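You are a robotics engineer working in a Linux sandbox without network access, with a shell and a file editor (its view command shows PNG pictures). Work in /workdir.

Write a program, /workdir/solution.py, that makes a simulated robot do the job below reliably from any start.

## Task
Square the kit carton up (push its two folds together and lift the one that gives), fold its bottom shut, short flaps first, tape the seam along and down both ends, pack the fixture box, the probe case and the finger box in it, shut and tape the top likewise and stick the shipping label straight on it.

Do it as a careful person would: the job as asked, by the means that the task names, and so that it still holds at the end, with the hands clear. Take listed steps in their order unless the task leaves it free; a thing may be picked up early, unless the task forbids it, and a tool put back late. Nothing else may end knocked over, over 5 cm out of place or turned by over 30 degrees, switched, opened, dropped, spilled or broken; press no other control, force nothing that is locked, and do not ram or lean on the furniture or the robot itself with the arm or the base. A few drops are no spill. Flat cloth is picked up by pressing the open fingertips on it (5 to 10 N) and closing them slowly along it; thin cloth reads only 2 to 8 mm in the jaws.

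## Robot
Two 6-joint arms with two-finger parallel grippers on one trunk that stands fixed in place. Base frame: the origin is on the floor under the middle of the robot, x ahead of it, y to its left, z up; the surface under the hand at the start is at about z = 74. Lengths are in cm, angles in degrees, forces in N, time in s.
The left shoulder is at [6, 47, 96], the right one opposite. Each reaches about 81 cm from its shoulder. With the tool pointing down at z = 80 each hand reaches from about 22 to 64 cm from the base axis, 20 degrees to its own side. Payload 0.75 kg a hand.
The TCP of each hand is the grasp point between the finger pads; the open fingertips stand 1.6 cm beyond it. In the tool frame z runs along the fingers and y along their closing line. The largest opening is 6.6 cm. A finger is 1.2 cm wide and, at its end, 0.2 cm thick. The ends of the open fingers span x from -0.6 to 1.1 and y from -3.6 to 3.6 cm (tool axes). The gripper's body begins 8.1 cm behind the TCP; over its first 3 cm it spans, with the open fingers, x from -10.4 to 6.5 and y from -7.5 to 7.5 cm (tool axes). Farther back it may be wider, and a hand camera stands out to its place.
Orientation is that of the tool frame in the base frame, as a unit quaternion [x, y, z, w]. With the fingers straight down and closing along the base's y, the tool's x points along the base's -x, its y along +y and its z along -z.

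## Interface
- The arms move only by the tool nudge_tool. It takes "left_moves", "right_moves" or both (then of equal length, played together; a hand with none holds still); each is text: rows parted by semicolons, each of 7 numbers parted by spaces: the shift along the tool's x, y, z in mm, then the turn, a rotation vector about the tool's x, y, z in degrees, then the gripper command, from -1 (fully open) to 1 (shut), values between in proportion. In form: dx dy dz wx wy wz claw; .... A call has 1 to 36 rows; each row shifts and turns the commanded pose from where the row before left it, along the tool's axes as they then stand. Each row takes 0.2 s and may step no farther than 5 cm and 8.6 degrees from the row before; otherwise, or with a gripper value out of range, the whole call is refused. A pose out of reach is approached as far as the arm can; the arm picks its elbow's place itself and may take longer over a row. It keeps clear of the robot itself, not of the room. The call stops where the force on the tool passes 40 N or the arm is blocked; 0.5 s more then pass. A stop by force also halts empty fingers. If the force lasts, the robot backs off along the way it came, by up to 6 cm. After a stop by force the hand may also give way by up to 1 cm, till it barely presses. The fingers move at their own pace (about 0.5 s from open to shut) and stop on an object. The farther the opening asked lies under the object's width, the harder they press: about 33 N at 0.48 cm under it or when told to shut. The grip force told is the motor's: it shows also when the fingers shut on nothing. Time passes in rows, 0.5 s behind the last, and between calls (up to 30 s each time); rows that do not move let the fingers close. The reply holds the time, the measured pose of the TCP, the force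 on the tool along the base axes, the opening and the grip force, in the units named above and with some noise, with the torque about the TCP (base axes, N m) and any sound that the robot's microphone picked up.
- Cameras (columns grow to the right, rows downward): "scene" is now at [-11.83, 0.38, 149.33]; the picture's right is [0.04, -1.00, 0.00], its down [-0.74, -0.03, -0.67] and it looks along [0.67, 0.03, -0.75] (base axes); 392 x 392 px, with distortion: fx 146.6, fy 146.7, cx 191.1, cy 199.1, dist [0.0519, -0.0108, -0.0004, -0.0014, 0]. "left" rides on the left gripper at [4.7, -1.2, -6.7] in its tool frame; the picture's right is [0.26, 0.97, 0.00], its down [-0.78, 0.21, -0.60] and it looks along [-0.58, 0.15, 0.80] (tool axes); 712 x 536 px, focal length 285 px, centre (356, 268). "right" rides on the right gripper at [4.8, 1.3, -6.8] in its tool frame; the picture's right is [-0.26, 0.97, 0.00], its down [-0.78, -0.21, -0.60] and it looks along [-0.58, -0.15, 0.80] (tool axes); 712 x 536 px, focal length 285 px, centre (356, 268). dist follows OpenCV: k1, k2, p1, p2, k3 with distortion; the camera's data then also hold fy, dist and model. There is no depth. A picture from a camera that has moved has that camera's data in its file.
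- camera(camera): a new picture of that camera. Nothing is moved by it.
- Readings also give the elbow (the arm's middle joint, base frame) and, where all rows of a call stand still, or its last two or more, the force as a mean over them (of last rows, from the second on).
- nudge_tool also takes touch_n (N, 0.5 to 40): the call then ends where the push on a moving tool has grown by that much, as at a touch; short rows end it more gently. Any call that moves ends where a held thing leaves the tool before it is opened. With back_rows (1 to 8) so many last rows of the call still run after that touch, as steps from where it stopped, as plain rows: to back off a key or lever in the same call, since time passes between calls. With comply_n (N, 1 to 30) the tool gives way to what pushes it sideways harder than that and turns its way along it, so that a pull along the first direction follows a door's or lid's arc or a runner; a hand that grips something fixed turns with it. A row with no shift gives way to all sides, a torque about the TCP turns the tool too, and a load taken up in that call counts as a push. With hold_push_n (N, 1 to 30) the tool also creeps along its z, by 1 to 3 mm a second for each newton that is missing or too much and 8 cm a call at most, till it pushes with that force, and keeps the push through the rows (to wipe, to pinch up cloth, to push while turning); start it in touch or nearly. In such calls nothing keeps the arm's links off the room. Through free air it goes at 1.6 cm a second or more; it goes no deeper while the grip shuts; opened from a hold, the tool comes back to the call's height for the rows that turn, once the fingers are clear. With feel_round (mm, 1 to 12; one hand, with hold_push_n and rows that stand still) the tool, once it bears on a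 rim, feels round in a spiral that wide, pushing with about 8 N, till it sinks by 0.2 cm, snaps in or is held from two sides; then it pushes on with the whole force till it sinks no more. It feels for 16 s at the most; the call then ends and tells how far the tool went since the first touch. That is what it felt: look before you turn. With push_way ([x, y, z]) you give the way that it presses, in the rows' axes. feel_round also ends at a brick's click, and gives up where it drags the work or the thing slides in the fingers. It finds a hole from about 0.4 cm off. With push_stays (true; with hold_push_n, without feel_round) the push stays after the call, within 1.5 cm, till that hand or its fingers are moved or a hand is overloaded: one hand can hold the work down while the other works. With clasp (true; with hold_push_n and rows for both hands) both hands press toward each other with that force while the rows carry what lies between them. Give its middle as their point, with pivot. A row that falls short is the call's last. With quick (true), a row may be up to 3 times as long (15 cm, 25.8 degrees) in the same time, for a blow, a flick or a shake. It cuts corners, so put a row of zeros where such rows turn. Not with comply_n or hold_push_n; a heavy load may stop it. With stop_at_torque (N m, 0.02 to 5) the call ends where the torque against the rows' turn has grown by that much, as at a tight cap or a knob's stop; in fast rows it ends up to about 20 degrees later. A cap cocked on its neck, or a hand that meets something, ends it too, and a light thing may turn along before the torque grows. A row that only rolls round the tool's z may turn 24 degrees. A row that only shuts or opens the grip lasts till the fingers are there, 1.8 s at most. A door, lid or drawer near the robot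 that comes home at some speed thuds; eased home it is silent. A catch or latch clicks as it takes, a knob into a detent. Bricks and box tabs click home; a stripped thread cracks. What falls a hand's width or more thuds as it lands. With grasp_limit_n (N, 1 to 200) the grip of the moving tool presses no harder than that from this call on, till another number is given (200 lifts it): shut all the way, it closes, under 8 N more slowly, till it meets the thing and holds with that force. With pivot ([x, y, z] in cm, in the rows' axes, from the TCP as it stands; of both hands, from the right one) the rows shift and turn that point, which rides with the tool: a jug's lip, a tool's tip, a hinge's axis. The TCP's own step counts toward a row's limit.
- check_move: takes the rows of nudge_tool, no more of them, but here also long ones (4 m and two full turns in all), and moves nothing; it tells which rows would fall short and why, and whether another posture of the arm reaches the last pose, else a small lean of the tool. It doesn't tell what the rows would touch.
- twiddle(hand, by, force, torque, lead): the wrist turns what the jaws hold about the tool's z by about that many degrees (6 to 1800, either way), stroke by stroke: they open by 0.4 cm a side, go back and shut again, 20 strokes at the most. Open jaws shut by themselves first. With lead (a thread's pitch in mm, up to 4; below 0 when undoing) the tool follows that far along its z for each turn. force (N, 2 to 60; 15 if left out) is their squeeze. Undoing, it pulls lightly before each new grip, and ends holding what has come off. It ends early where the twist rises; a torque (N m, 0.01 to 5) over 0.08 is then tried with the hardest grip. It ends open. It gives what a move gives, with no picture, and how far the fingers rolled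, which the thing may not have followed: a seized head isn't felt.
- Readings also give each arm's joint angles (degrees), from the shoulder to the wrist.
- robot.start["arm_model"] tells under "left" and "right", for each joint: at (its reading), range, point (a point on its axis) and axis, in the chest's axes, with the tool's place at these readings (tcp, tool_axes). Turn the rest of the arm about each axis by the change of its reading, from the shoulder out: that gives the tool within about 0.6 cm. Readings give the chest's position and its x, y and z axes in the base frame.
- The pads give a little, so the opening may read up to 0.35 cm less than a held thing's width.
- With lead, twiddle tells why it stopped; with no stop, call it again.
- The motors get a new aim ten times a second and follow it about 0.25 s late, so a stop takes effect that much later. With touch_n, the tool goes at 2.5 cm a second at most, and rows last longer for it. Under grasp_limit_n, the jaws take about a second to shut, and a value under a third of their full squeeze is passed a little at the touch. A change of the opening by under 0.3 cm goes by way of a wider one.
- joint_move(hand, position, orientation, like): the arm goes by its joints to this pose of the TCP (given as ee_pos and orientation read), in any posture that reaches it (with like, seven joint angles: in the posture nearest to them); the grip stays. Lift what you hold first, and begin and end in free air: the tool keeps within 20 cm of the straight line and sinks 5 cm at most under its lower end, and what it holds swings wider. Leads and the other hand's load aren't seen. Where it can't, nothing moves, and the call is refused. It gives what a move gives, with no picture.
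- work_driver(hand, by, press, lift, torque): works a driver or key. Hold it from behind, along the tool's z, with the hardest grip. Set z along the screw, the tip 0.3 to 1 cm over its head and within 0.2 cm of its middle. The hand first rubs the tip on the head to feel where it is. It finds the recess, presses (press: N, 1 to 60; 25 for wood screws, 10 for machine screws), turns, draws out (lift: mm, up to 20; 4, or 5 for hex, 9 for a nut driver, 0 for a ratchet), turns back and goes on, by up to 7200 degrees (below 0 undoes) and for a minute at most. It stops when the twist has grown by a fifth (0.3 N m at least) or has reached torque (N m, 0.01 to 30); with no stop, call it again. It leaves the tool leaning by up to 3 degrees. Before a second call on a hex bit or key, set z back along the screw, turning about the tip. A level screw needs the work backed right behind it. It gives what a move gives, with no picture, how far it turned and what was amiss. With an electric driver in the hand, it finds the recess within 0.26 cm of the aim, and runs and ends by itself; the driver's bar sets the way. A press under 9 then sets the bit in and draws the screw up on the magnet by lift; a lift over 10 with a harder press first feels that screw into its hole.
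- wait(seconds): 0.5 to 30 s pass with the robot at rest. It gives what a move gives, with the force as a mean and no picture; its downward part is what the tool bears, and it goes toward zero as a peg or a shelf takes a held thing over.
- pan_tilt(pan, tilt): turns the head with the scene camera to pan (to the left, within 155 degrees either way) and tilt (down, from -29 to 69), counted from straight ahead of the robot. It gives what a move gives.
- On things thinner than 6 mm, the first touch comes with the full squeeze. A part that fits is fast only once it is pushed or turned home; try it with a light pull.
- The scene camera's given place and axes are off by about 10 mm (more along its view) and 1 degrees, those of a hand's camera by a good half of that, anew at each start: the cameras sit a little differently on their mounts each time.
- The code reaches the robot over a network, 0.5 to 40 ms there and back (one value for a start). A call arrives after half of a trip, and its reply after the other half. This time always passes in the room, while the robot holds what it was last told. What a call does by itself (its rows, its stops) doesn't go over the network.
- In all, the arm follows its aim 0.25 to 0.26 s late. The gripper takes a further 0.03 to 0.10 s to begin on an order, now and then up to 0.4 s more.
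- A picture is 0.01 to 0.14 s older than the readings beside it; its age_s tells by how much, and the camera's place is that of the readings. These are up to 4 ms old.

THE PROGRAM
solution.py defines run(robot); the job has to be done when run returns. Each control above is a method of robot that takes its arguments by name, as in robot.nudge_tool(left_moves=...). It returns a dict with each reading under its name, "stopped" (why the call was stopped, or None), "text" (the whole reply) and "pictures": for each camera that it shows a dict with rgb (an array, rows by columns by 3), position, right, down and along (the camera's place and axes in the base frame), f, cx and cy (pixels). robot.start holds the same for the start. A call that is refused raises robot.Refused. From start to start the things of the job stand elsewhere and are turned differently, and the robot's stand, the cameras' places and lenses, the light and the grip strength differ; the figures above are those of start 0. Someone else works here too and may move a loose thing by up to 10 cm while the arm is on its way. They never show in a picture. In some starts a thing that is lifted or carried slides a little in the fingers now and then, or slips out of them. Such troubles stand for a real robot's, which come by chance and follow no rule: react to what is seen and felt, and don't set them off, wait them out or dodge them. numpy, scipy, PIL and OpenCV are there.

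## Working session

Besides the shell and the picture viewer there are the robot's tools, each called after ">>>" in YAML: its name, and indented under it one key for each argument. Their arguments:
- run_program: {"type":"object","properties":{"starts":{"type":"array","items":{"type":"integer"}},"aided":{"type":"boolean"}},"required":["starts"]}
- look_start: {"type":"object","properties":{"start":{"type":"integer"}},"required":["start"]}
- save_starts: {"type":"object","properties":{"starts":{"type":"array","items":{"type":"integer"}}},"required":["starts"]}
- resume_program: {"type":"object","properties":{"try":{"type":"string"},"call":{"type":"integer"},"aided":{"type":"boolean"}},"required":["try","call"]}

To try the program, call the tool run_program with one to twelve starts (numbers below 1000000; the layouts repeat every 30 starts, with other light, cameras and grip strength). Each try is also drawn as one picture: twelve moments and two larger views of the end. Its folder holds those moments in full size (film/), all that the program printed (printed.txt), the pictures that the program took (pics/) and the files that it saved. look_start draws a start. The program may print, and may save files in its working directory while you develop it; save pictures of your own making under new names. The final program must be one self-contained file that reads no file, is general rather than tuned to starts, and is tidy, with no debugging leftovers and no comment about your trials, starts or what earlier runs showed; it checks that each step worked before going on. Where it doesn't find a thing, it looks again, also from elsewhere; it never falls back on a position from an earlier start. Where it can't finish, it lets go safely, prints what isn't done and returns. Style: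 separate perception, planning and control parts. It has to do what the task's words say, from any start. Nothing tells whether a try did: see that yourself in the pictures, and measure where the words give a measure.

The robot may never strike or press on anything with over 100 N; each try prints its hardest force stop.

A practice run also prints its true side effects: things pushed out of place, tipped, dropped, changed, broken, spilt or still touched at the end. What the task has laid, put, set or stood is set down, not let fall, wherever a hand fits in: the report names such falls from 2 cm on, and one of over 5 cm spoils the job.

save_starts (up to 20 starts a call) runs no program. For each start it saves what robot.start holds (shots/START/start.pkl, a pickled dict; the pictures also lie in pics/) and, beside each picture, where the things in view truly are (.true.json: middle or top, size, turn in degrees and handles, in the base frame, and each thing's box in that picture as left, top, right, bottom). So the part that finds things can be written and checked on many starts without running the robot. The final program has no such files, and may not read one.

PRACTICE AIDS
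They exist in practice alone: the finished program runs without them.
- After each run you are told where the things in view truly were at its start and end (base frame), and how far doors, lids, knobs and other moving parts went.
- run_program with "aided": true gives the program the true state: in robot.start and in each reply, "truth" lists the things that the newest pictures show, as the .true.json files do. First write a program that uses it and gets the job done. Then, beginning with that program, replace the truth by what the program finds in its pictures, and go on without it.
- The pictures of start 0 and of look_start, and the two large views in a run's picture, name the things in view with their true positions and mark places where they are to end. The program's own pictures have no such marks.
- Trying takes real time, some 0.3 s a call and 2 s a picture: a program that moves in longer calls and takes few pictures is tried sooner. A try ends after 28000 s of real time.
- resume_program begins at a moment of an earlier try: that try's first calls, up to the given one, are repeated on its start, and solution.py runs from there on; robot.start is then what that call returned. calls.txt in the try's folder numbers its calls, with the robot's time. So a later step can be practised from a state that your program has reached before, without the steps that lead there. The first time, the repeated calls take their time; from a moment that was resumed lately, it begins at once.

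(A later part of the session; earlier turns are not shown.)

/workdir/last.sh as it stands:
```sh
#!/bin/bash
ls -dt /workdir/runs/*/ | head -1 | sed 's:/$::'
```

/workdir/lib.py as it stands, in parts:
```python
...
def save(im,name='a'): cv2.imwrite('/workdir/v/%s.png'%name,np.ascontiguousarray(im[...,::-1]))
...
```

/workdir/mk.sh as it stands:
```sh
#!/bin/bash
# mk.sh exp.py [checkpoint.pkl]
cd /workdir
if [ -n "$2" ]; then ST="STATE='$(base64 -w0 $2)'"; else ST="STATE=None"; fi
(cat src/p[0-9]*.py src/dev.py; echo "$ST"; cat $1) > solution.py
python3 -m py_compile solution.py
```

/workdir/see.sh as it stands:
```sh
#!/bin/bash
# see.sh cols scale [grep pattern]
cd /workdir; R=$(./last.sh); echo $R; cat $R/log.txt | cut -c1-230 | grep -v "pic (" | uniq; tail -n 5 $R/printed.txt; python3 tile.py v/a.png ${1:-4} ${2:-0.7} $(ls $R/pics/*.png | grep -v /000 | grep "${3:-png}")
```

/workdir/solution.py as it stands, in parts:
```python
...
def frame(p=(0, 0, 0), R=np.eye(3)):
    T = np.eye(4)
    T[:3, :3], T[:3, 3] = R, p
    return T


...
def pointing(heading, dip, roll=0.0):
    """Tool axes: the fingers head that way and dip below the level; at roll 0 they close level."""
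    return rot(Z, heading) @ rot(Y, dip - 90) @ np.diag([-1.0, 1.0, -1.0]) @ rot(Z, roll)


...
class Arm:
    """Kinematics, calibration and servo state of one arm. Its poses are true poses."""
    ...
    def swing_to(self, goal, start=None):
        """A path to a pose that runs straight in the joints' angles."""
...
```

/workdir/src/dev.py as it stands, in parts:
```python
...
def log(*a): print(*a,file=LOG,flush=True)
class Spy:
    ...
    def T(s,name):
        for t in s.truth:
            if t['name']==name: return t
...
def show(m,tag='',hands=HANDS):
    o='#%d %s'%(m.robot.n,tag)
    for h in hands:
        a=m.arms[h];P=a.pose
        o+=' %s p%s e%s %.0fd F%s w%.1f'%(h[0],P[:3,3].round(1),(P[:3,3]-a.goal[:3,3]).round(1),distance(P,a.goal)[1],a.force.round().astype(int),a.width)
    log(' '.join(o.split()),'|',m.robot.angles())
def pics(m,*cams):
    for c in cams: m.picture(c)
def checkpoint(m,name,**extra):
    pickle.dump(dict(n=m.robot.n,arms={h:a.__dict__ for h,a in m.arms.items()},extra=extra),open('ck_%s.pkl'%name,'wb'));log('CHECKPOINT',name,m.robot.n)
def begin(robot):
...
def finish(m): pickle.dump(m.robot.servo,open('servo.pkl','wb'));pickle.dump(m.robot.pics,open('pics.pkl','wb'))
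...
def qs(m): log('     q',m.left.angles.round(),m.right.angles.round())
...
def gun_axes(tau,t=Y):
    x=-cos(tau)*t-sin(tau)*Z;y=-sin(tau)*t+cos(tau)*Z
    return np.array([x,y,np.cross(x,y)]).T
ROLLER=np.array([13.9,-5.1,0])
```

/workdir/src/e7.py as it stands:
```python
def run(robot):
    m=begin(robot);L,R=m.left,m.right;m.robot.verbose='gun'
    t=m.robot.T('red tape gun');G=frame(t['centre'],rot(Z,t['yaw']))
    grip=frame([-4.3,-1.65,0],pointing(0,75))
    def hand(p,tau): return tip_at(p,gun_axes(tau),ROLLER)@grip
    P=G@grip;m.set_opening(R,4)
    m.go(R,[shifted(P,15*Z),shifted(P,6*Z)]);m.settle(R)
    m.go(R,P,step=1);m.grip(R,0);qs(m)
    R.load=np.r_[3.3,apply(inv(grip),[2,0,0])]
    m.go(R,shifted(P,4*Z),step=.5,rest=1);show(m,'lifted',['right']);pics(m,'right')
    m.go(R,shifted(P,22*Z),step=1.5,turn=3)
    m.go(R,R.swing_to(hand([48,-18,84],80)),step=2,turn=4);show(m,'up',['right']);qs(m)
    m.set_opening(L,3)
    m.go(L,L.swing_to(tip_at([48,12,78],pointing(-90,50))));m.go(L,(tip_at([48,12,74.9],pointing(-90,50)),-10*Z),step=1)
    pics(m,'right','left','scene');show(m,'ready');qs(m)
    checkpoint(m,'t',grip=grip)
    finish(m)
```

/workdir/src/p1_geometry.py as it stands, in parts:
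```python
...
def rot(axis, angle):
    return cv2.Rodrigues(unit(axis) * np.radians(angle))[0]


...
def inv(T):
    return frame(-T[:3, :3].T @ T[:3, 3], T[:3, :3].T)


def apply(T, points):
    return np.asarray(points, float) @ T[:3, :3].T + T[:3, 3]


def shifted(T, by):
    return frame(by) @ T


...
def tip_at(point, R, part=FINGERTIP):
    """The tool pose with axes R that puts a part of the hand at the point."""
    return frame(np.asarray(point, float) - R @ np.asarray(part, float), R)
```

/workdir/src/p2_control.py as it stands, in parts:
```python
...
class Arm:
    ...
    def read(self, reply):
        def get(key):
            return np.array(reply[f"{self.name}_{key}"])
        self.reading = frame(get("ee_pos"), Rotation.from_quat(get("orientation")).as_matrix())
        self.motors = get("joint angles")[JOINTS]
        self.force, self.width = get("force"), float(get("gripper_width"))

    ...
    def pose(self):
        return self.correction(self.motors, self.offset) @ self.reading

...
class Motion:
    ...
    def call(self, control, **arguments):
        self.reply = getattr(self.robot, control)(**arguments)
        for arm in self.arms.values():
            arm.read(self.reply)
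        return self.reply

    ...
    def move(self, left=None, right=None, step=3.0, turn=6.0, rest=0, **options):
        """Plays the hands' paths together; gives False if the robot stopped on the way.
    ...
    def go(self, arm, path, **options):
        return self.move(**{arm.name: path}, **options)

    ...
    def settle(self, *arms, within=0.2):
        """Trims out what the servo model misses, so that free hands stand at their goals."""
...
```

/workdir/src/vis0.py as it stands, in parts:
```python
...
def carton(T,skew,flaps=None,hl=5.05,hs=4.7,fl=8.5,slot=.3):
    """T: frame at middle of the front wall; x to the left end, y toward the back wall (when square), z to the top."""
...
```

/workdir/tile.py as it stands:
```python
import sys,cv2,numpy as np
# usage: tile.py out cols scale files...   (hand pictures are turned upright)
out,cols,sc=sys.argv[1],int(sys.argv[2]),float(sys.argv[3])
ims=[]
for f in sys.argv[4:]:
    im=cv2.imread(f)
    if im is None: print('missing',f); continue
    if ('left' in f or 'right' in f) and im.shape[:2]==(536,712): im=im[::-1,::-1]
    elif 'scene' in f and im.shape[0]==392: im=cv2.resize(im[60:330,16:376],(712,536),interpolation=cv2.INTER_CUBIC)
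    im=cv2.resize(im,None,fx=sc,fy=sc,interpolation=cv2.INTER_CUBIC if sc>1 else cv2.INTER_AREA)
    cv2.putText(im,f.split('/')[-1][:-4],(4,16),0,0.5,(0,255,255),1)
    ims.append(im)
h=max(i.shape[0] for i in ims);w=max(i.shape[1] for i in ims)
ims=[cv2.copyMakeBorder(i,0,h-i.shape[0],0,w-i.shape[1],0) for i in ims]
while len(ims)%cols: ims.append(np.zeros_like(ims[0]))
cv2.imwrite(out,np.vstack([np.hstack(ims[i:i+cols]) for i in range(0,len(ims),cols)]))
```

>>> resume_program:
  try: "runs/025_start0"
  call: 15
  aided: true

```text
start 0: the program ran to its end; ended at 55 s after 18 calls; force stops 0; side effects: pk carton left is still touched; pk gun is still touched; picture: runs/026_start0/film.png
truly, at the start (base frame, cm): kit carton middle [48.0, 3.5, 74.2], turned -90.0 degrees; fixture box middle [37.5, 27.2, 76.2], turned -162.0 degrees; kit carton inside top [43.5, 3.5, 82.8], turned -90.0 degrees; probe case middle [48.6, 27.9, 75.4], turned -80.0 degrees; finger box middle [35.8, -29.9, 75.7], turned -81.0 degrees; shipping label middle [60.7, 31.7, 81.5], turned -107.0 degrees; kit carton back bottom flap middle [38.6, -13.5, 75.2], turned to 0.0 degrees (shut 90.0, open 0.0); kit carton back wall middle [48.0, -13.5, 75.2], turned to 178.0 degrees (shut 90.0, open 0.0); kit carton front bottom flap middle [38.6, 3.5, 74.2], turned to 0.0 degrees (shut 90.0, open 0.0); kit carton left bottom flap middle [39.0, 7.0, 74.9], turned to 0.0 degrees (shut 90.0, open 0.0); kit carton left wall middle [48.0, 7.0, 74.9], turned to 2.0 degrees (shut 90.0, open 0.0); kit carton back top flap middle [57.4, -13.5, 75.2], turned to 0.0 degrees (shut 90.0, open 0.0); label feeder middle [63.2, 30.9, 77.7], turned -107.0 degrees; kit carton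 left top flap middle [57.0, 7.0, 74.9], turned to 0.0 degrees (shut 90.0, open 0.0); kit carton front top flap middle [57.4, 3.5, 74.2], turned to 0.0 degrees (shut 90.0, open 0.0); red tape gun middle [51.6, -42.4, 76.9], turned 26.0 degrees
truly, at the end (base frame, cm): kit carton middle [48.4, 3.2, 74.2], turned -90.0 degrees; fixture box middle [37.5, 27.2, 76.2], turned -162.0 degrees; kit carton inside top [43.9, 3.2, 82.8], turned -90.0 degrees; probe case middle [48.6, 27.9, 75.4], turned -80.0 degrees; finger box middle [35.8, -29.9, 75.7], turned -81.0 degrees; shipping label middle [60.7, 31.7, 81.5], turned -107.0 degrees; kit carton left wall middle [48.4, 6.7, 74.8], turned to 2.0 degrees (shut 90.0, open 0.0); red tape gun middle [47.9, -17.0, 87.4], turned 94.0 degrees; kit carton left bottom flap middle [39.4, 6.8, 74.8], turned to 0.0 degrees (shut 90.0, open 0.0); kit carton left top flap middle [57.4, 6.7, 74.8], turned to 0.0 degrees (shut 90.0, open 0.0); kit carton front bottom flap middle [39.0, 3.2, 74.2], turned to 0.1 degrees (shut 90.0, open 0.0); kit carton front top flap middle [57.8, 3.2, 74.2], turned to 0.1 degrees (shut 90.0, open 0.0); kit carton back wall middle [48.3, -13.8, 75.2], turned to 178.0 degrees (shut 90.0, open 0.0); kit carton back bottom flap middle [39.0, -13.7, 75.2], turned to 0.0 degrees (shut 90.0, open 0.0); kit carton back top flap middle [57.7, -13.8, 75.2], turned to 0.0 degrees (shut 90.0, open 0.0); label feeder middle [63.2, 30.9, 77.7], turned -107.0 degrees
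truly, parts that move: kit carton back bottom flap turns from 90 (shut) to 0 (open) degrees: 0 at the start, 0 to 0 on the way, 0 at the end; kit carton back wall turns from 90 (shut) to 0 (open) degrees: 178 at the start, 178 to 178 on the way, 178 at the end; kit carton front bottom flap turns from 90 (shut) to 0 (open) degrees: 0 at the start, 0 to 0.1 on the way, 0.1 at the end; kit carton left bottom flap turns from 90 (shut) to 0 (open) degrees: 0 at the start, 0 to 0 on the way, 0 at the end; kit carton left wall turns from 90 (shut) to 0 (open) degrees: 2 at the start, 2 to 2 on the way, 2 at the end; kit carton back top flap turns from 90 (shut) to 0 (open) degrees: 0 at the start, 0 to 0 on the way, 0 at the end; kit carton left top flap turns from 90 (shut) to 0 (open) degrees: 0 at the start, 0 to 0 on the way, 0 at the end; kit carton front top flap turns from 90 (shut) to 0 (open) degrees: 0 at the start, 0 to 0.1 on the way, 0.1 at the end
```

```bash
cd /workdir; ./see.sh 3 0.65
```

```text
/workdir/runs/026_start0
#16 above roller [ 48.2 -17.8  78.1] F [-2.  -6.2 -2.8] T [0.23, 0.07, 0.08] w 2.18 gun in hand [-0.2 -0.  -0.3] -79.0 93 [48.3, 3.3, 74.2]
#17 down roller [ 47.9 -18.   76.5] F [0.1 0.  8. ] T [-0.06, 0.26, 0.03] w 2.18 gun in hand [-0.3  0.  -0.3] -79.0 93 [48.3, 3.3, 74.2]
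#19 y-16 roller [ 48.1 -16.6  76.5] F [-3.1 -7.1  5.2] T [-0.25, 0.1, 0.07] w 2.18 gun in hand [-0.3  0.  -0.2] -81.0 93 [48.3, 3.3, 74.2]
#20 y-13 roller [ 48.1 -13.4  76.5] F [-2.  -6.5  5.4] T [-0.25, 0.03, 0.09] w 2.18 gun in hand [-0.3  0.1 -0.2] -81.0 93 [48.3, 3.3, 74.2]
#21 y-10 roller [ 48.  -10.4  76.5] F [-2.9 -6.8  5.5] T [-0.24, 0.07, 0.07] w 2.18 gun in hand [-0.3  0.  -0.2] -82.0 93 [48.3, 3.3, 74.2]
#22 y-6 roller [48.1 -6.5 76.5] F [-3.  -8.1  4.5] T [-0.23, 0.02, 0.06] w 2.18 gun in hand [-0.3  0.1 -0.2] -81.0 93 [48.3, 3.3, 74.2]
CHECKPOINT u 25
#26 tau90 roller [48.  -6.  76.6] F [ 4.   6.6 -1.3] T [0.25, -0.08, -0.09] w 2.18 gun in hand [-0.2 -0.  -0.2] 19.0 93 [48.3, 3.2, 74.2]
#27 tau110 roller [47.8 -5.8 76.5] F [ 3.3  5.6 -4.1] T [0.38, -0.07, -0.11] w 2.18 gun in hand [-0.1 -0.1 -0.1] 84.0 92 [48.4, 3.2, 74.2]
#28 tau125 roller [47.8 -5.9 76.5] F [0.7 1.3 2.3] T [0.26, 0.21, 0.03] w 2.18 gun in hand [-0.1 -0.  -0.2] 87.0 92 [48.4, 3.2, 74.2]
#29 tau140 roller [49.4 -6.  79. ] F [-2.5 -2.7 15.9] T [0.09, 0.21, 0.03] w 2.18 gun in hand [-0.3 -0.1  0.4] 93.0 90 [48.4, 3.2, 74.2]
#31 lift roller [48.1 -4.1 79.8] F [-1.2 -1.8 -9.1] T [0.0, -0.15, -0.11] w 2.18 gun in hand [-0.2 -0.1  0.2] 94.0 89 [48.4, 3.2, 74.2]
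[{'name': 'red tape gun', 'centre': [47.9, -17.0, 87.4], 'size': [30.7, 12.5, 5.8], 'yaw': 94.0, 'tilt': 89, 'foot_top_z': [71.6, 103.1], 'handles': [[48.3, -21.9, 95.6]]}]
```

View /workdir/v/a.png

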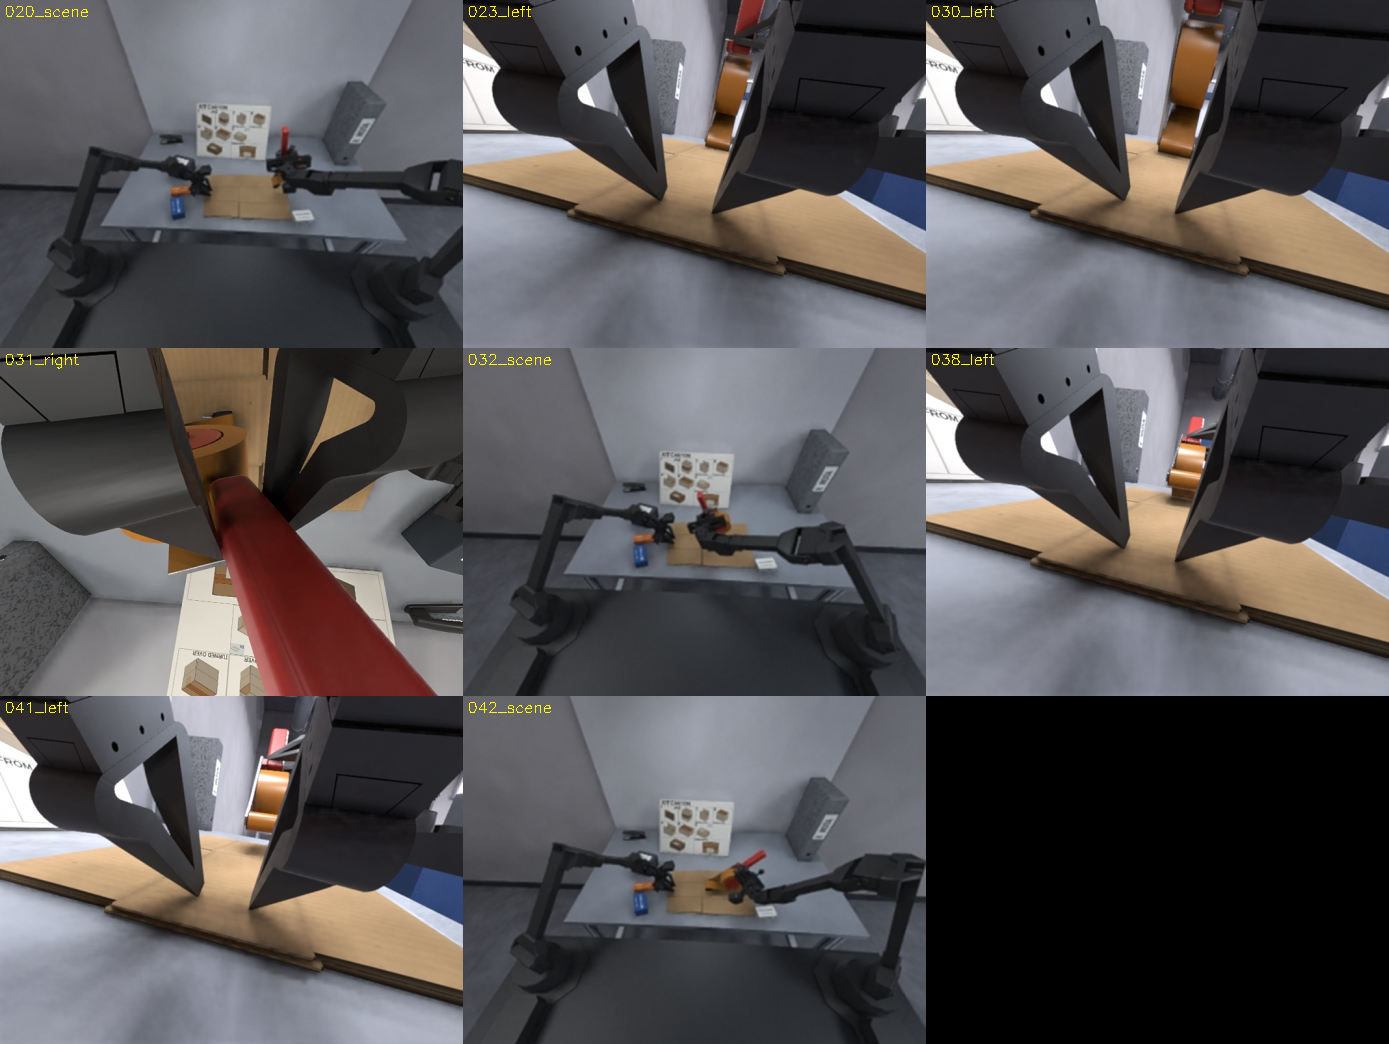

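```bash
cd /workdir; python3 - <<'E'
exec(open('lib.py').read())
from PIL import Image
o=[]
for f in ['023_left','030_left','038_left','041_left']:
    i=np.array(Image.open('runs/026_start0/pics/%s.png'%f).convert('RGB'))[::-1,::-1]
    o.append(cv2.resize(i[130:270,330:470],None,fx=3.5,fy=3.5,interpolation=cv2.INTER_CUBIC))
i=np.array(Image.open('runs/026_start0/pics/031_right.png').convert('RGB'))[::-1,::-1]
o.append(cv2.resize(i[30:170,270:410],None,fx=3.5,fy=3.5,interpolation=cv2.INTER_CUBIC))
i=np.array(Image.open('runs/026_start0/pics/042_scene.png').convert('RGB'))
o.append(cv2.resize(i[180:250,180:250],None,fx=7,fy=7,interpolation=cv2.INTER_CUBIC))
save(np.vstack([np.hstack(o[:3]),np.hstack(o[3:])]))
E
```

```text
(no output)
```

View /workdir/v/a.png

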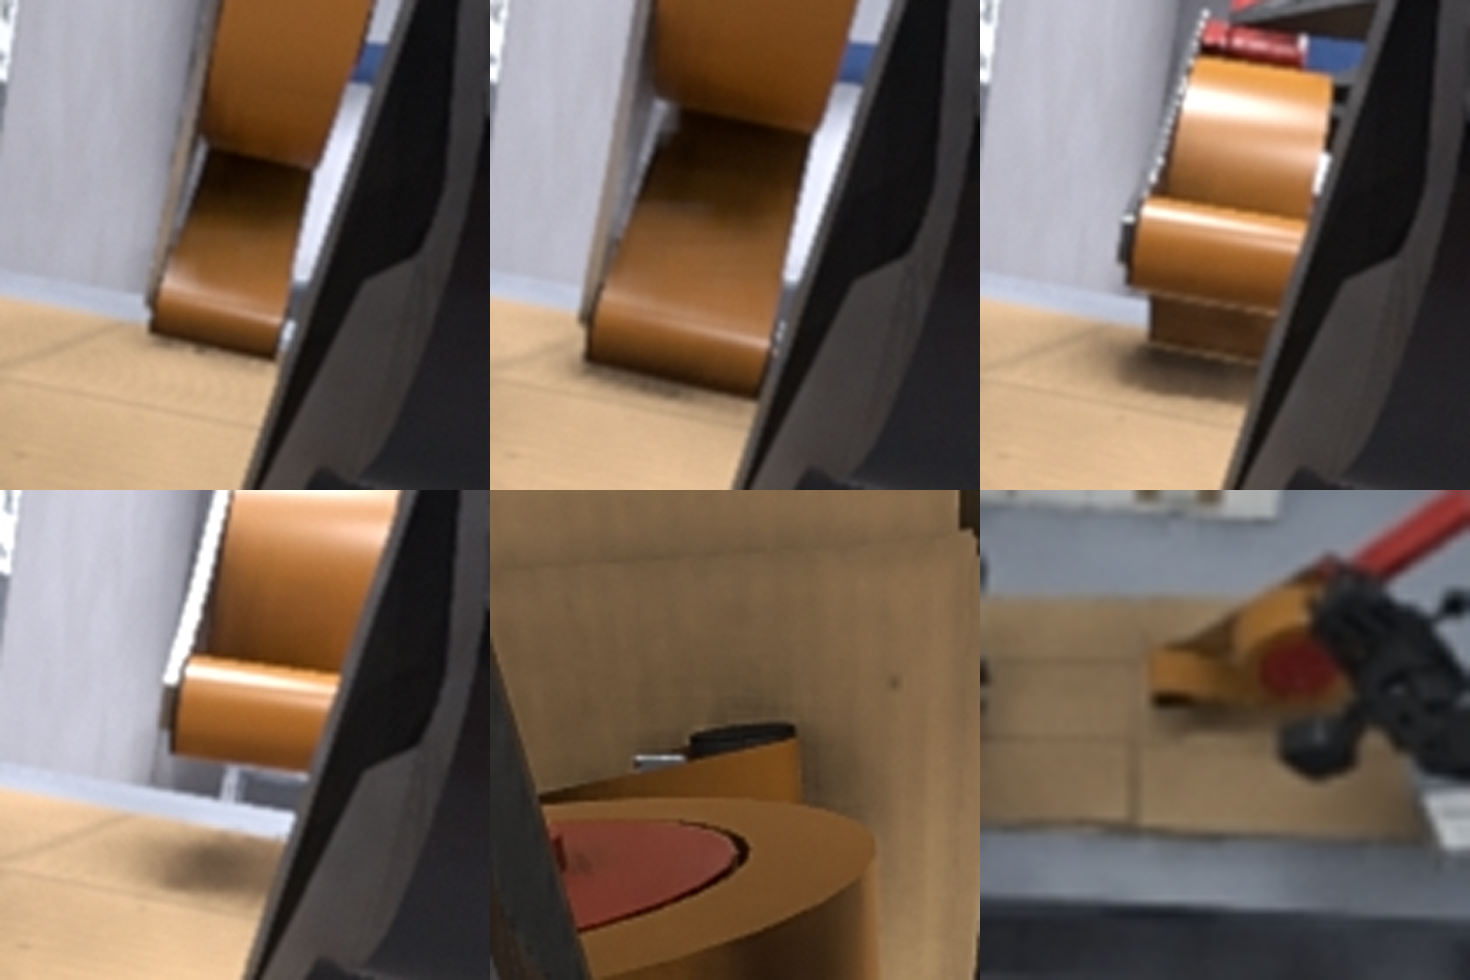

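```bash
cd /workdir; cat > src/e8.py <<'E'
def run(robot):
    m=begin(robot);L,R=m.left,m.right;m.robot.verbose='gun';grip=m.extra['grip']
    def hand(p,tau): return tip_at(p,gun_axes(tau),ROLLER)@grip
    def st(tag):
        t=m.robot.T('red tape gun');g=R.pose@inv(grip)
        log('#%d'%m.robot.n,tag,'roller',apply(g,ROLLER).round(1),'F',R.force,'T',m.reply['right_torque'],'w',R.width,'gun in hand',apply(inv(g),t['centre']).round(1),t['yaw'],t['tilt'],m.robot.T('kit carton')['centre'])
    for x,tau,f,ys in ((48,75,14,(-22,-15,-8,-1)),(45,45,8,(-22,-17,-12))):
        m.go(R,[shifted(R.goal,3*Z),hand([x,ys[0],79],tau)],step=1.5);m.settle(R);st('above')
        m.go(R,(hand([x,ys[0],76.3],tau),-f*Z),step=.4,rest=5);st('down')
        for y in ys[1:]:
            m.go(R,(hand([x,y,76.3],tau),-f*Z),step=.5,rest=1);st('y%d'%y)
        m.go(R,shifted(R.goal,3*Z),step=.5)
        pics(m,'left','right','scene')
    finish(m)
E
./mk.sh src/e8.py runs/025_start0/ck_t.pkl && python3 dry.py 0
```

```text
(no output)
```

>>> resume_program:
  try: "runs/025_start0"
  call: 15
  aided: true

```text
start 0: the program ran to its end; ended at 64 s after 18 calls; force stops 0; side effects: pk carton left is still touched; pk gun is still touched; picture: runs/027_start0/film.png
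truly, at the start (base frame, cm): kit carton middle [48.0, 3.5, 74.2], turned -90.0 degrees; fixture box middle [37.5, 27.2, 76.2], turned -162.0 degrees; kit carton inside top [43.5, 3.5, 82.8], turned -90.0 degrees; probe case middle [48.6, 27.9, 75.4], turned -80.0 degrees; finger box middle [35.8, -29.9, 75.7], turned -81.0 degrees; shipping label middle [60.7, 31.7, 81.5], turned -107.0 degrees; kit carton back bottom flap middle [38.6, -13.5, 75.2], turned to 0.0 degrees (shut 90.0, open 0.0); kit carton back wall middle [48.0, -13.5, 75.2], turned to 178.0 degrees (shut 90.0, open 0.0); kit carton front bottom flap middle [38.6, 3.5, 74.2], turned to 0.0 degrees (shut 90.0, open 0.0); kit carton left bottom flap middle [39.0, 7.0, 74.9], turned to 0.0 degrees (shut 90.0, open 0.0); kit carton left wall middle [48.0, 7.0, 74.9], turned to 2.0 degrees (shut 90.0, open 0.0); kit carton back top flap middle [57.4, -13.5, 75.2], turned to 0.0 degrees (shut 90.0, open 0.0); label feeder middle [63.2, 30.9, 77.7], turned -107.0 degrees; kit carton left top flap middle [57.0, 7.0, 74.9], turned to 0.0 degrees (shut 90.0, open 0.0); kit carton front top flap middle [57.4, 3.5, 74.2], turned to 0.0 degrees (shut 90.0, open 0.0); red tape gun middle [51.6, -42.4, 76.9], turned 26.0 degrees
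truly, at the end (base frame, cm): kit carton middle [48.5, 3.2, 74.2], turned -90.0 degrees; fixture box middle [37.5, 27.2, 76.2], turned -162.0 degrees; probe case middle [48.6, 27.9, 75.4], turned -80.0 degrees; finger box middle [35.8, -29.9, 75.7], turned -81.0 degrees; shipping label middle [60.7, 31.7, 81.5], turned -107.0 degrees; red tape gun middle [44.9, -5.4, 93.1], turned -88.0 degrees; kit carton left wall middle [48.5, 6.7, 74.8], turned to 2.0 degrees (shut 90.0, open 0.0); kit carton left bottom flap middle [39.5, 6.8, 74.8], turned to 0.0 degrees (shut 90.0, open 0.0); kit carton left top flap middle [57.5, 6.6, 74.8], turned to 0.0 degrees (shut 90.0, open 0.0); kit carton front bottom flap middle [39.1, 3.3, 74.2], turned to 0.1 degrees (shut 90.0, open 0.0); kit carton front top flap middle [57.8, 3.1, 74.2], turned to 0.1 degrees (shut 90.0, open 0.0); kit carton back wall middle [48.3, -13.8, 75.2], turned to 178.0 degrees (shut 90.0, open 0.0); label feeder middle [63.2, 30.9, 77.7], turned -107.0 degrees; kit carton back bottom flap middle [38.9, -13.7, 75.2], turned to 0.0 degrees (shut 90.0, open 0.0); kit carton back top flap middle [57.7, -13.9, 75.2], turned to 0.0 degrees (shut 90.0, open 0.0); leaflet middle [86.1, 3.3, 87.3], turned -93.0 degrees
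truly, parts that move: kit carton back bottom flap turns from 90 (shut) to 0 (open) degrees: 0 at the start, 0 to 0 on the way, 0 at the end; kit carton back wall turns from 90 (shut) to 0 (open) degrees: 178 at the start, 178 to 178 on the way, 178 at the end; kit carton front bottom flap turns from 90 (shut) to 0 (open) degrees: 0 at the start, 0 to 0.1 on the way, 0.1 at the end; kit carton left bottom flap turns from 90 (shut) to 0 (open) degrees: 0 at the start, 0 to 0 on the way, 0 at the end; kit carton left wall turns from 90 (shut) to 0 (open) degrees: 2 at the start, 2 to 2 on the way, 2 at the end; kit carton back top flap turns from 90 (shut) to 0 (open) degrees: 0 at the start, 0 to 0 on the way, 0 at the end; kit carton left top flap turns from 90 (shut) to 0 (open) degrees: 0 at the start, 0 to 0 on the way, 0 at the end; kit carton front top flap turns from 90 (shut) to 0 (open) degrees: 0 at the start, 0 to 0.1 on the way, 0.1 at the end
```

```bash
cd /workdir; ./see.sh 3 0.65 "0[2-9][1-9]_\|0[3-9]._"
```

```text
/workdir/runs/027_start0
#16 above roller [ 48. -22.  79.] F [ 1.6  1.4 -1.3] T [0.17, 0.19, 0.07] w 2.18 gun in hand [-0.2 -0.  -0.3] -77.0 93 [48.3, 3.3, 74.2]
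#17 down roller [ 48.2 -22.2  76.4] F [ 0.4 -0.7 21.8] T [-0.29, 0.21, 0.1] w 2.18 gun in hand [-0.3  0.  -0.1] -85.0 91 [48.3, 3.3, 74.2]
#18 y-15 roller [ 47.8 -16.2  75.3] F [-1.9 -6.7 11.4] T [-0.95, -0.22, 0.15] w 2.47 gun in hand [-1.   0.8 -0.2] -90.0 89 [48.4, 3.3, 74.2]
#19 y-8 roller [47.8 -9.3 75.2] F [-2.2 -6.8 11.4] T [-0.99, -0.16, 0.1] w 2.47 gun in hand [-1.1  0.9 -0.1] -91.0 88 [48.4, 3.3, 74.2]
#20 y-1 roller [48.  -2.4 75.1] F [-2.5 -8.9 12. ] T [-0.97, -0.14, 0.08] w 2.5 gun in hand [-1.2  0.9  0. ] -91.0 88 [48.4, 3.3, 74.2]
#26 above roller [ 45.  -22.1  78.9] F [ 2.7  7.3 -8. ] T [0.29, -0.03, -0.14] w 2.17 gun in hand [-0.6  0.1 -0.2] -87.0 91 [48.4, 3.2, 74.2]
#27 down roller [ 44.7 -22.5  76.1] F [-0.7 -0.2  6.6] T [-0.52, -0.02, -0.06] w 2.17 gun in hand [-0.6  0.2 -0.1] -88.0 90 [48.4, 3.2, 74.2]
#28 y-17 roller [ 44.8 -17.7  76. ] F [-1.8 -7.6  5.1] T [-0.57, 0.03, 0.08] w 2.18 gun in hand [-0.7  0.2 -0.1] -88.0 90 [48.4, 3.2, 74.2]
#29 y-12 roller [ 44.7 -12.7  76. ] F [-3.2 -9.1  5.1] T [-0.56, 0.05, -0.03] w 2.18 gun in hand [-0.7  0.2 -0.1] -88.0 90 [48.5, 3.2, 74.2]
```

View /workdir/v/a.png

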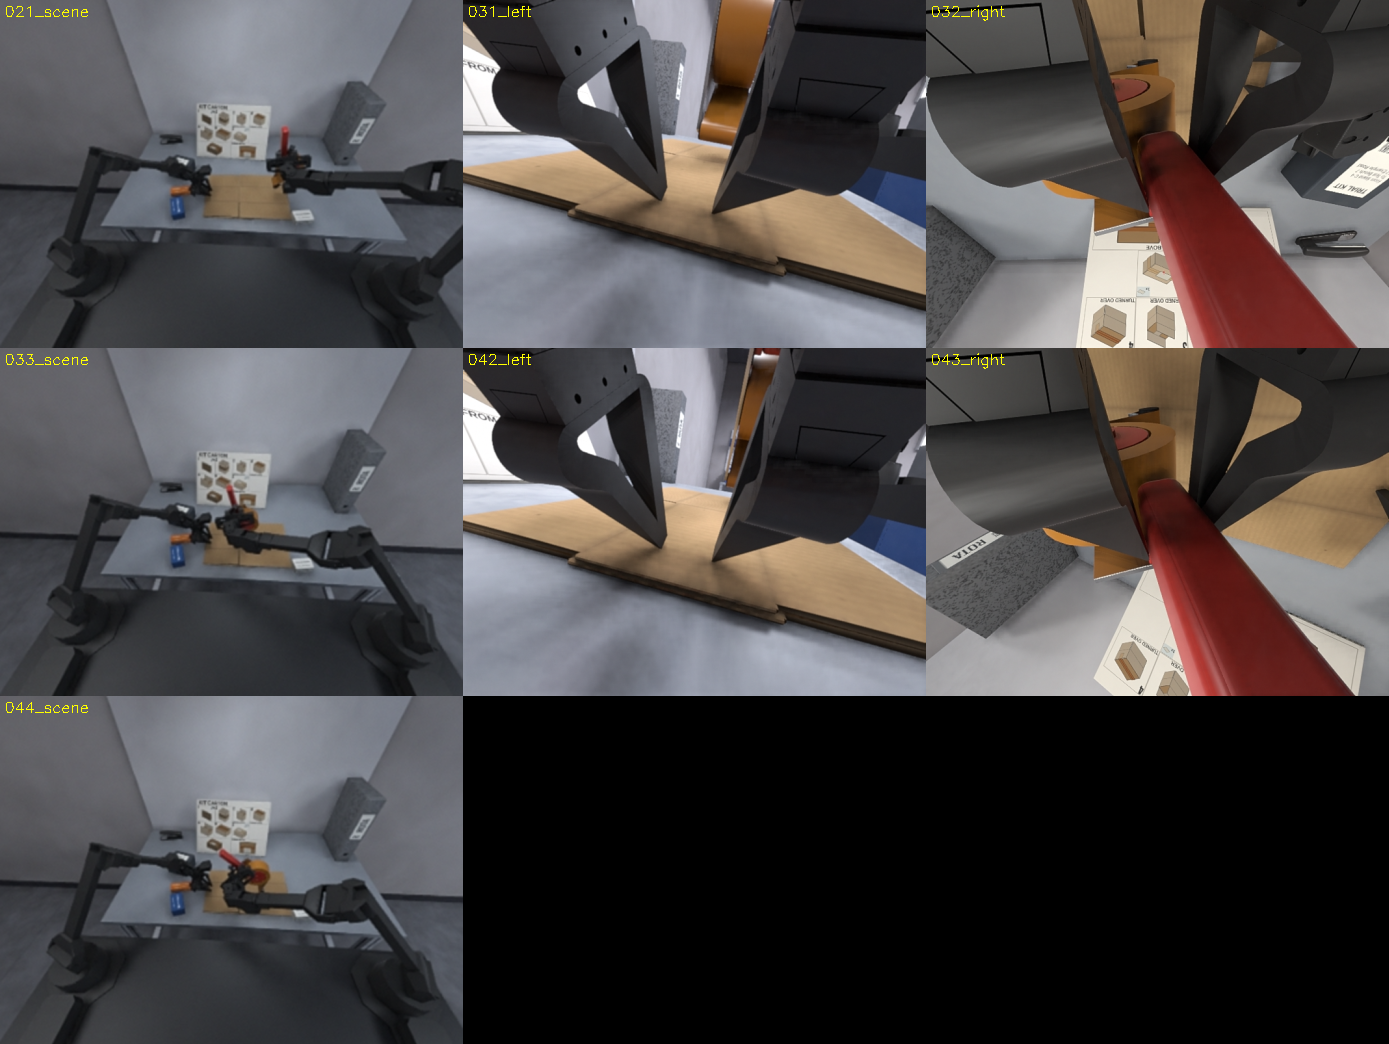

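```bash
cd /workdir
cat src/e5.py | head -30; python3 - <<'E'
import pickle,numpy as np
np.set_printoptions(precision=2,suppress=True)
s=pickle.load(open('/workdir/runs/020_start0/ck_c.pkl','rb'))
for h,a in s['arms'].items(): print(h,a['goal'][:3],a['push'],a['claw'])
E
tail -n 12 runs/020_start0/log.txt | cut -c1-220
```

```text
def run(robot):
    m=begin(robot);L,R=m.left,m.right
    c=m.robot.T('kit carton')['centre'];hinge=np.array([c[0]-5.07,c[1]+6,91.5]);L.claw=1
    RL=pointing(-90,70)
    m.move(left=[tip_at([47,10,97],RL)],step=2);show(m)
    def at(a,r=5,out=0): return tip_at(hinge+rot(Y,-a)@[-r,0,out+.3+.3*sin(a)],pointing(-90,80)@rot(Z,0))
    def at(a,r=5,out=0): return tip_at(hinge+rot(Y,-a)@[-r,0,out+.3+.3*sin(a)],rot(Y,-a*.25)@pointing(-90,80))
    m.move(left=at(0,5,2));show(m)
    for amax in (30,60,90,110):
        m.move(left=[at(a) for a in range(0,amax+1,10)],step=1);show(m,'fold %d'%amax)
        if amax==90: pics(m,'scene','left')
        m.move(left=[at(a) for a in range(amax,-1,-10)]+[at(0,5,1)],step=1);show(m,'rel')
    pics(m,'scene','left')
    finish(m)
left [[ 0.    1.   -0.   48.  ]
 [ 0.62  0.   -0.79 10.48]
 [-0.79  0.   -0.62 83.71]] [0. 0. 0.] -1.0
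right [[ -0.    -1.    -0.    47.7 ]
 [ -0.93  -0.    -0.37 -19.28]
 [  0.37  -0.    -0.93  92.95]] [  0.   1. -10.] -1.0
CHECKPOINT c 21
#22 l p[35.5 9.5 83.4] e[-0.3 0. -0.1] 3d F[ 2 -1 2] w0.0 r p[ 47.6 -19.3 92.8] e[-0.1 -0. -0.2] 0d F[ 3 1 18] w6.6 | lw=88.8 c[47.4, -7.1, 74.2] y-91 t0
#23 fold 45 l p[24.7 -2.1 82.9] e[-12.4 -3.9 -0.5] 39d F[-2 8 4] w0.0 r p[ 48. -19.9 92.7] e[ 0.3 -0.6 -0.3] 1d F[ 5 -1 15] w6.5 | fb=0.7 lb=12.1 lw=82.3 c[40.4, -6.0, 74.2] y-61 t1
#24 rel l p[35.9 8.6 82.9] e[ 0.1 0.2 -0.5] 3d F[ 2 -3 -5] w0.0 r p[ 47.6 -19.8 91.4] e[-0.1 -0.5 -1.5] 1d F[ 3 -1 5] w6.6 | ft=0.6 lb=5.2 lw=66.8 c[47.7, -1.2, 74.2] y-91 t0
   #25 ! left hand out of reach, approached as far as the arm can: row 10 (row 10: the arm would meet the robot's body; short by 1.3 cm and 1.0 degrees)
#25 fold 90 l p[22.8 -3. 83. ] e[0. 0. 0.] 0d F[-4 11 6] w0.0 r p[ 48.6 -21.1 91.5] e[ 0.9 -1.9 -1.4] 2d F[ 6 -4 7] w6.5 | fb=-1.7 lb=9.4 lw=66.3 c[36.8, -4.2, 74.2] y-55 t1
   #28 ! left hand out of reach, approached as far as the arm can: row 2 (row 2: the arm would meet the robot's body; short by 0.4 cm and 0.0 degrees)
#28 rel l p[22.5 -3.5 83.1] e[0. 0. 0.] 0d F[-5 14 2] w0.0 r p[ 48.6 -21.1 91.5] e[ 0.9 -1.8 -1.4] 2d F[ 6 -5 7] w6.5 | fb=-1.7 lb=9.5 lw=66.4
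   #29 ! left hand out of reach, approached as far as the arm can: row 26 (row 26: the arm would meet the robot's body; short by 1.1 cm and 1.0 degrees)
#29 fold 120 l p[22.8 -4.5 84.4] e[0. 0. 0.] 0d F[-4 9 3] w0.0 r p[ 48.4 -20.8 92.1] e[ 0.7 -1.5 -0.9] 2d F[ 3 -4 10] w6.5 | fb=-1.2 lb=13.3 lw=75.0
   #30 ! left hand out of reach, approached as far as the arm can: row 1 (row 1: the arm would meet the robot's body; short by 0.9 cm and 1.0 degrees)
#30 rel l p[22.8 -4.6 84.4] e[0. 0. 0.] 0d F[-3 9 3] w0.0 r p[ 48.4 -20.8 92.1] e[ 0.7 -1.5 -0.9] 2d F[ 4 -5 10] w6.5 | fb=-1.2 lb=13.2 lw=75.0
```

```bash
cd /workdir; cat > src/e9.py <<'E'
def run(robot):
    m=begin(robot);L,R=m.left,m.right
    c=np.array([47.6,-7.2,74.])
    RL=pointing(-90,55);top=c+[0,6,17.5]
    m.move(left=[shifted(L.goal,[0,3,12]),tip_at(top+2*Z,RL,[.6,0,1.6])],step=2)
    m.move(left=(tip_at(top,RL,[.6,0,1.6]),-14*Z),step=.5,rest=1);show(m,'press')
    m.move(right=shifted(R.goal,[0,-2,4]),step=1);show(m,'free')
    h=c+[-4.7,-12,9];R.claw=1;RR=pointing(70,25)
    def at(a,r=4,out=0): return tip_at(h+rot(Z,-a)@[-r,-.6-out,0],RR)
    m.move(right=R.swing_to(shifted(at(0,4,4),10*Z)));m.move(right=at(0,4,2));m.settle(R);qs(m)
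    checkpoint(m,'d')
    for a0,a1 in ((0,30),(30,60),(60,90),(90,110)):
        m.move(right=[(at(a),rot(Z,-a)@[0,4,0]) for a in range(a0,a1+1,10)],step=.7);show(m,'fold %d'%a1)
    pics(m,'scene')
    checkpoint(m,'e')
    m.move(left=shifted(L.goal,[0,0,2]),step=.3);show(m,'left off')
    m.move(right=shifted(R.goal,[-3,-1,0]),step=.5);show(m,'right off')
    m.call('wait',seconds=5);show(m,'5s');m.call('wait',seconds=20);show(m,'25s');pics(m,'scene','right')
    finish(m)
E
./mk.sh src/e9.py runs/020_start0/ck_c.pkl && python3 dry.py 0
```

```text
   AUDIT #24 arms 2.6 apart
   AUDIT #25 arms 2.6 apart
     q [ 41.  45.  52.  29.  62. -58.] [  15.   25.  137.  116.   56. -163.]
```

```bash
cd /workdir; sed -i 's/top=c+\[0,6,17.5\]/top=c+[0,7.5,17.5]/; s/pointing(-90,55)/pointing(-90,50)/' src/e9.py; ./mk.sh src/e9.py runs/020_start0/ck_c.pkl && python3 dry.py 0
```

```text
     q [ 39.  41.  62.  37.  56. -67.] [  15.   25.  137.  116.   56. -163.]
```

>>> resume_program:
  try: "runs/020_start0"
  call: 21
  aided: true

```text
start 0: the program ran to its end; ended at 88 s after 17 calls; force stops 0; side effects: none; picture: runs/028_start0/film.png
truly, at the start (base frame, cm): kit carton middle [48.0, 3.5, 74.2], turned -90.0 degrees; fixture box middle [37.5, 27.2, 76.2], turned -162.0 degrees; kit carton inside top [43.5, 3.5, 82.8], turned -90.0 degrees; probe case middle [48.6, 27.9, 75.4], turned -80.0 degrees; finger box middle [35.8, -29.9, 75.7], turned -81.0 degrees; shipping label middle [60.7, 31.7, 81.5], turned -107.0 degrees; kit carton back bottom flap middle [38.6, -13.5, 75.2], turned to 0.0 degrees (shut 90.0, open 0.0); kit carton back wall middle [48.0, -13.5, 75.2], turned to 178.0 degrees (shut 90.0, open 0.0); kit carton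 front bottom flap middle [38.6, 3.5, 74.2], turned to 0.0 degrees (shut 90.0, open 0.0); kit carton left bottom flap middle [39.0, 7.0, 74.9], turned to 0.0 degrees (shut 90.0, open 0.0); kit carton left wall middle [48.0, 7.0, 74.9], turned to 2.0 degrees (shut 90.0, open 0.0); kit carton back top flap middle [57.4, -13.5, 75.2], turned to 0.0 degrees (shut 90.0, open 0.0); label feeder middle [63.2, 30.9, 77.7], turned -107.0 degrees; kit carton left top flap middle [57.0, 7.0, 74.9], turned to 0.0 degrees (shut 90.0, open 0.0); kit carton front top flap middle [57.4, 3.5, 74.2], turned to 0.0 degrees (shut 90.0, open 0.0); red tape gun middle [51.6, -42.4, 76.9], turned 26.0 degrees
truly, at the end (base frame, cm): kit carton middle [50.1, -5.8, 74.2], turned -80.0 degrees; fixture box middle [37.5, 27.2, 76.2], turned -162.0 degrees; probe case middle [48.6, 27.9, 75.4], turned -80.0 degrees; finger box middle [35.8, -29.9, 75.7], turned -81.0 degrees; shipping label middle [60.7, 31.7, 81.5], turned -107.0 degrees; kit carton right bottom flap middle [44.9, -15.7, 83.0], turned to 61.3 degrees (shut 90.0, open 0.0); kit carton back wall middle [50.3, -6.8, 91.5], turned to 93.3 degrees (shut 90.0, open 0.0); kit carton back bottom flap middle [41.0, -8.3, 91.6], turned to -1.5 degrees (shut 90.0, open 0.0); kit carton right wall middle [52.2, -18.3, 82.8], turned to 86.7 degrees (shut 90.0, open 0.0); kit carton left wall middle [48.1, 5.7, 82.9], turned to 86.7 degrees (shut 90.0, open 0.0); kit carton back top flap middle [59.5, -5.2, 91.5], turned to 0.0 degrees (shut 90.0, open 0.0); kit carton front bottom flap middle [40.9, -7.4, 74.2], turned to 0.3 degrees (shut 90.0, open 0.0); kit carton left bottom flap middle [39.3, 4.2, 82.9], turned to 0.0 degrees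 (shut 90.0, open 0.0); kit carton left top flap middle [57.0, 7.2, 82.9], turned to 0.0 degrees (shut 90.0, open 0.0); kit carton right top flap middle [61.1, -16.8, 82.8], turned to -0.0 degrees (shut 90.0, open 0.0); kit carton front top flap middle [59.4, -4.2, 74.2], turned to 0.1 degrees (shut 90.0, open 0.0)
truly, parts that move: kit carton back bottom flap turns from 90 (shut) to 0 (open) degrees: 0 at the start, -1.5 to 0 on the way, -1.5 at the end; kit carton back wall turns from 90 (shut) to 0 (open) degrees: 178 at the start, 82.6 to 178 on the way, 93.3 at the end; kit carton front bottom flap turns from 90 (shut) to 0 (open) degrees: 0 at the start, 0 to 0.3 on the way, 0.3 at the end; kit carton left bottom flap turns from 90 (shut) to 0 (open) degrees: 0 at the start, 0 to 0 on the way, 0 at the end; kit carton left wall turns from 90 (shut) to 0 (open) degrees: 2 at the start, 2 to 97.4 on the way, 86.7 at the end; kit carton back top flap turns from 90 (shut) to 0 (open) degrees: 0 at the start, 0 to 0 on the way, 0 at the end; kit carton left top flap turns from 90 (shut) to 0 (open) degrees: 0 at the start, 0 to 0 on the way, 0 at the end; kit carton front top flap turns from 90 (shut) to 0 (open) degrees: 0 at the start, 0 to 0.1 on the way, 0.1 at the end
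```

```bash
cd /workdir; ./see.sh 4 0.6
```

```text
/workdir/runs/028_start0
#23 press l p[47.4 0.8 93.3] e[-0.2 -0. 0.2] 1d F[ 6 -3 25] w6.5 r p[ 47.6 -19.6 92.8] e[-0.1 -0.4 -0.2] 1d F[-1 -3 16] w6.6 | lw=87.8 c[47.4, -7.1, 74.2] y-91 t0
#24 free l p[47.4 0.7 93.3] e[-0.2 -0.2 0.2] 1d F[ 7 -5 23] w6.5 r p[ 47.7 -21.5 96.7] e[-0. -0.2 -0.3] 1d F[-2 0 -4] w6.6 | lw=87.1 c[47.4, -7.1, 74.2] y-91 t0
     q [ 39.  40.  63.  38.  56. -68.] [  15.   25.  137.  116.   56. -162.]
CHECKPOINT d 27
#28 fold 30 l p[47.3 0.7 93.3] e[-0.3 -0.2 0.2] 1d F[ 1 0 25] w6.6 r p[ 38.7 -19.1 83.9] e[ 0.1 -0.1 0.2] 1d F[ -9 -11 7] w0.0 | lw=86.7 rb=32.1 c[47.1, -6.9, 74.2] y-93 t0
#29 fold 60 l p[47.4 0.7 93.3] e[-0.2 -0.1 0.2] 1d F[ 2 -1 22] w6.6 r p[ 39.6 -17.2 83.6] e[-0.3 0.2 -0.1] 1d F[-11 -8 3] w0.0 | bb=-1.4 lw=86.8 rb=61.2 c[47.2, -6.9, 74.2] y-93 t0
#30 fold 90 l p[47.8 1.1 93.3] e[0.2 0.2 0.2] 1d F[ 2 -1 22] w6.6 r p[ 41.6 -16.5 83.5] e[-0.2 0. -0.2] 1d F[-11 -5 1] w0.0 | bb=-1.3 lw=87.5 rb=77.6 c[47.9, -6.8, 74.2] y-90 t0
#31 fold 110 l p[48.1 1.4 93.3] e[0.5 0.5 0.2] 1d F[ 1 2 21] w6.6 r p[ 43. -16.6 83.6] e[-0.2 0. -0.1] 0d F[-12 -4 5] w0.0 | bb=-1.3 lw=87.6 rb=81.2 c[48.7, -6.7, 74.2] y-87 t0
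CHECKPOINT e 32
#33 left off l p[47.5 1. 94.7] e[-0.1 0.1 -0.4] 1d F[ 0 0 -3] w6.6 r p[ 44. -17.2 83.8] e[ 0.8 -0.6 0.1] 2d F[-4 -2 2] w0.0 | bb=-1.5 lw=86.7 rb=61.4 c[50.0, -5.8, 74.2] y-81 t0
#34 right off l p[47.5 0.9 94.8] e[-0.1 0.1 -0.3] 0d F[ 1 0 -4] w6.6 r p[ 40. -17.5 83.7] e[-0.2 0.1 0. ] 0d F[ 4 1 -4] w0.0 | bb=-1.5 lw=86.7 rb=61.3 c[50.1, -5.8, 74.2] y-80 t0
#35 5s l p[47.5 0.9 95. ] e[-0.1 -0. -0.1] 0d F[ 2 0 -2] w6.6 r p[ 40. -17.5 83.7] e[-0.2 0.1 0.1] 0d F[ 3 1 -4] w0.0 | bb=-1.5 lw=86.7 rb=61.3 c[50.1, -5.8, 74.2] y-80 t0
#36 25s l p[47.5 0.7 95.6] e[-0.1 -0.2 0.5] 1d F[ 2 -2 -1] w6.6 r p[ 39.8 -17.4 83.9] e[-0.4 0.2 0.2] 0d F[ 1 0 -2] w0.0 | bb=-1.5 lw=86.7 rb=61.3 c[50.1, -5.8, 74.2] y-80 t0
```

```bash
cd /workdir; cat > src/e10.py <<'E'
def run(robot):
    m=begin(robot);L,R=m.left,m.right
    m.move((L.goal,-20*Z),shifted(R.goal,[-5,-3,0]),step=.5);show(m,'right off',['right'])
    m.move(right=shifted(R.goal,[0,-6,0]));
    t=m.robot.T('kit carton');C=frame([*t['centre'][:2],74],rot(Z,t['yaw']+90))
    # upper long flap: hinge along y at x=-5.07,z=17.35
    def at(a,r,off,RR,y=-9): return C@tip_at(np.array([-5.07,y,17.35])+rot(Y,-a)@[-r,0,off],RR)
    RR=pointing(70,30)
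    m.move(right=[at(0,7,-2,RR,-16),at(0,7,-2,RR,-11)],step=1.5)
    for a in (-10,-25,-45):
        m.move(right=(at(a,7,-.5,RR,-11),2*Z),step=.5,rest=1);show(m,'out %d'%a,['right'])
    m.move(right=shifted(R.goal,[-2,-5,-1]),step=1);show(m,'released',['right'])
    RR=pointing(60,60)
    m.move(right=[shifted(R.goal,8*Z),at(0,7,6,RR),at(0,7,1,RR)],step=2)
    for a,f in ((0,2),(5,4),(10,6),(15,8),(25,8),(40,8),(60,6)):
        m.move(right=(at(a,7,.7,RR),-f*Z),step=.3,rest=3);show(m,'in %d'%a,['right'])
    m.move(right=shifted(R.goal,[-4,0,8]),step=1);show(m,'released',['right'])
    pics(m,'scene')
    finish(m)
E
./mk.sh src/e10.py runs/028_start0/ck_e.pkl && python3 dry.py 0
```

```text
   AUDIT #40 right margin 27 at [ 43.  -4. 116.  44.  27. -56.] step 17
```

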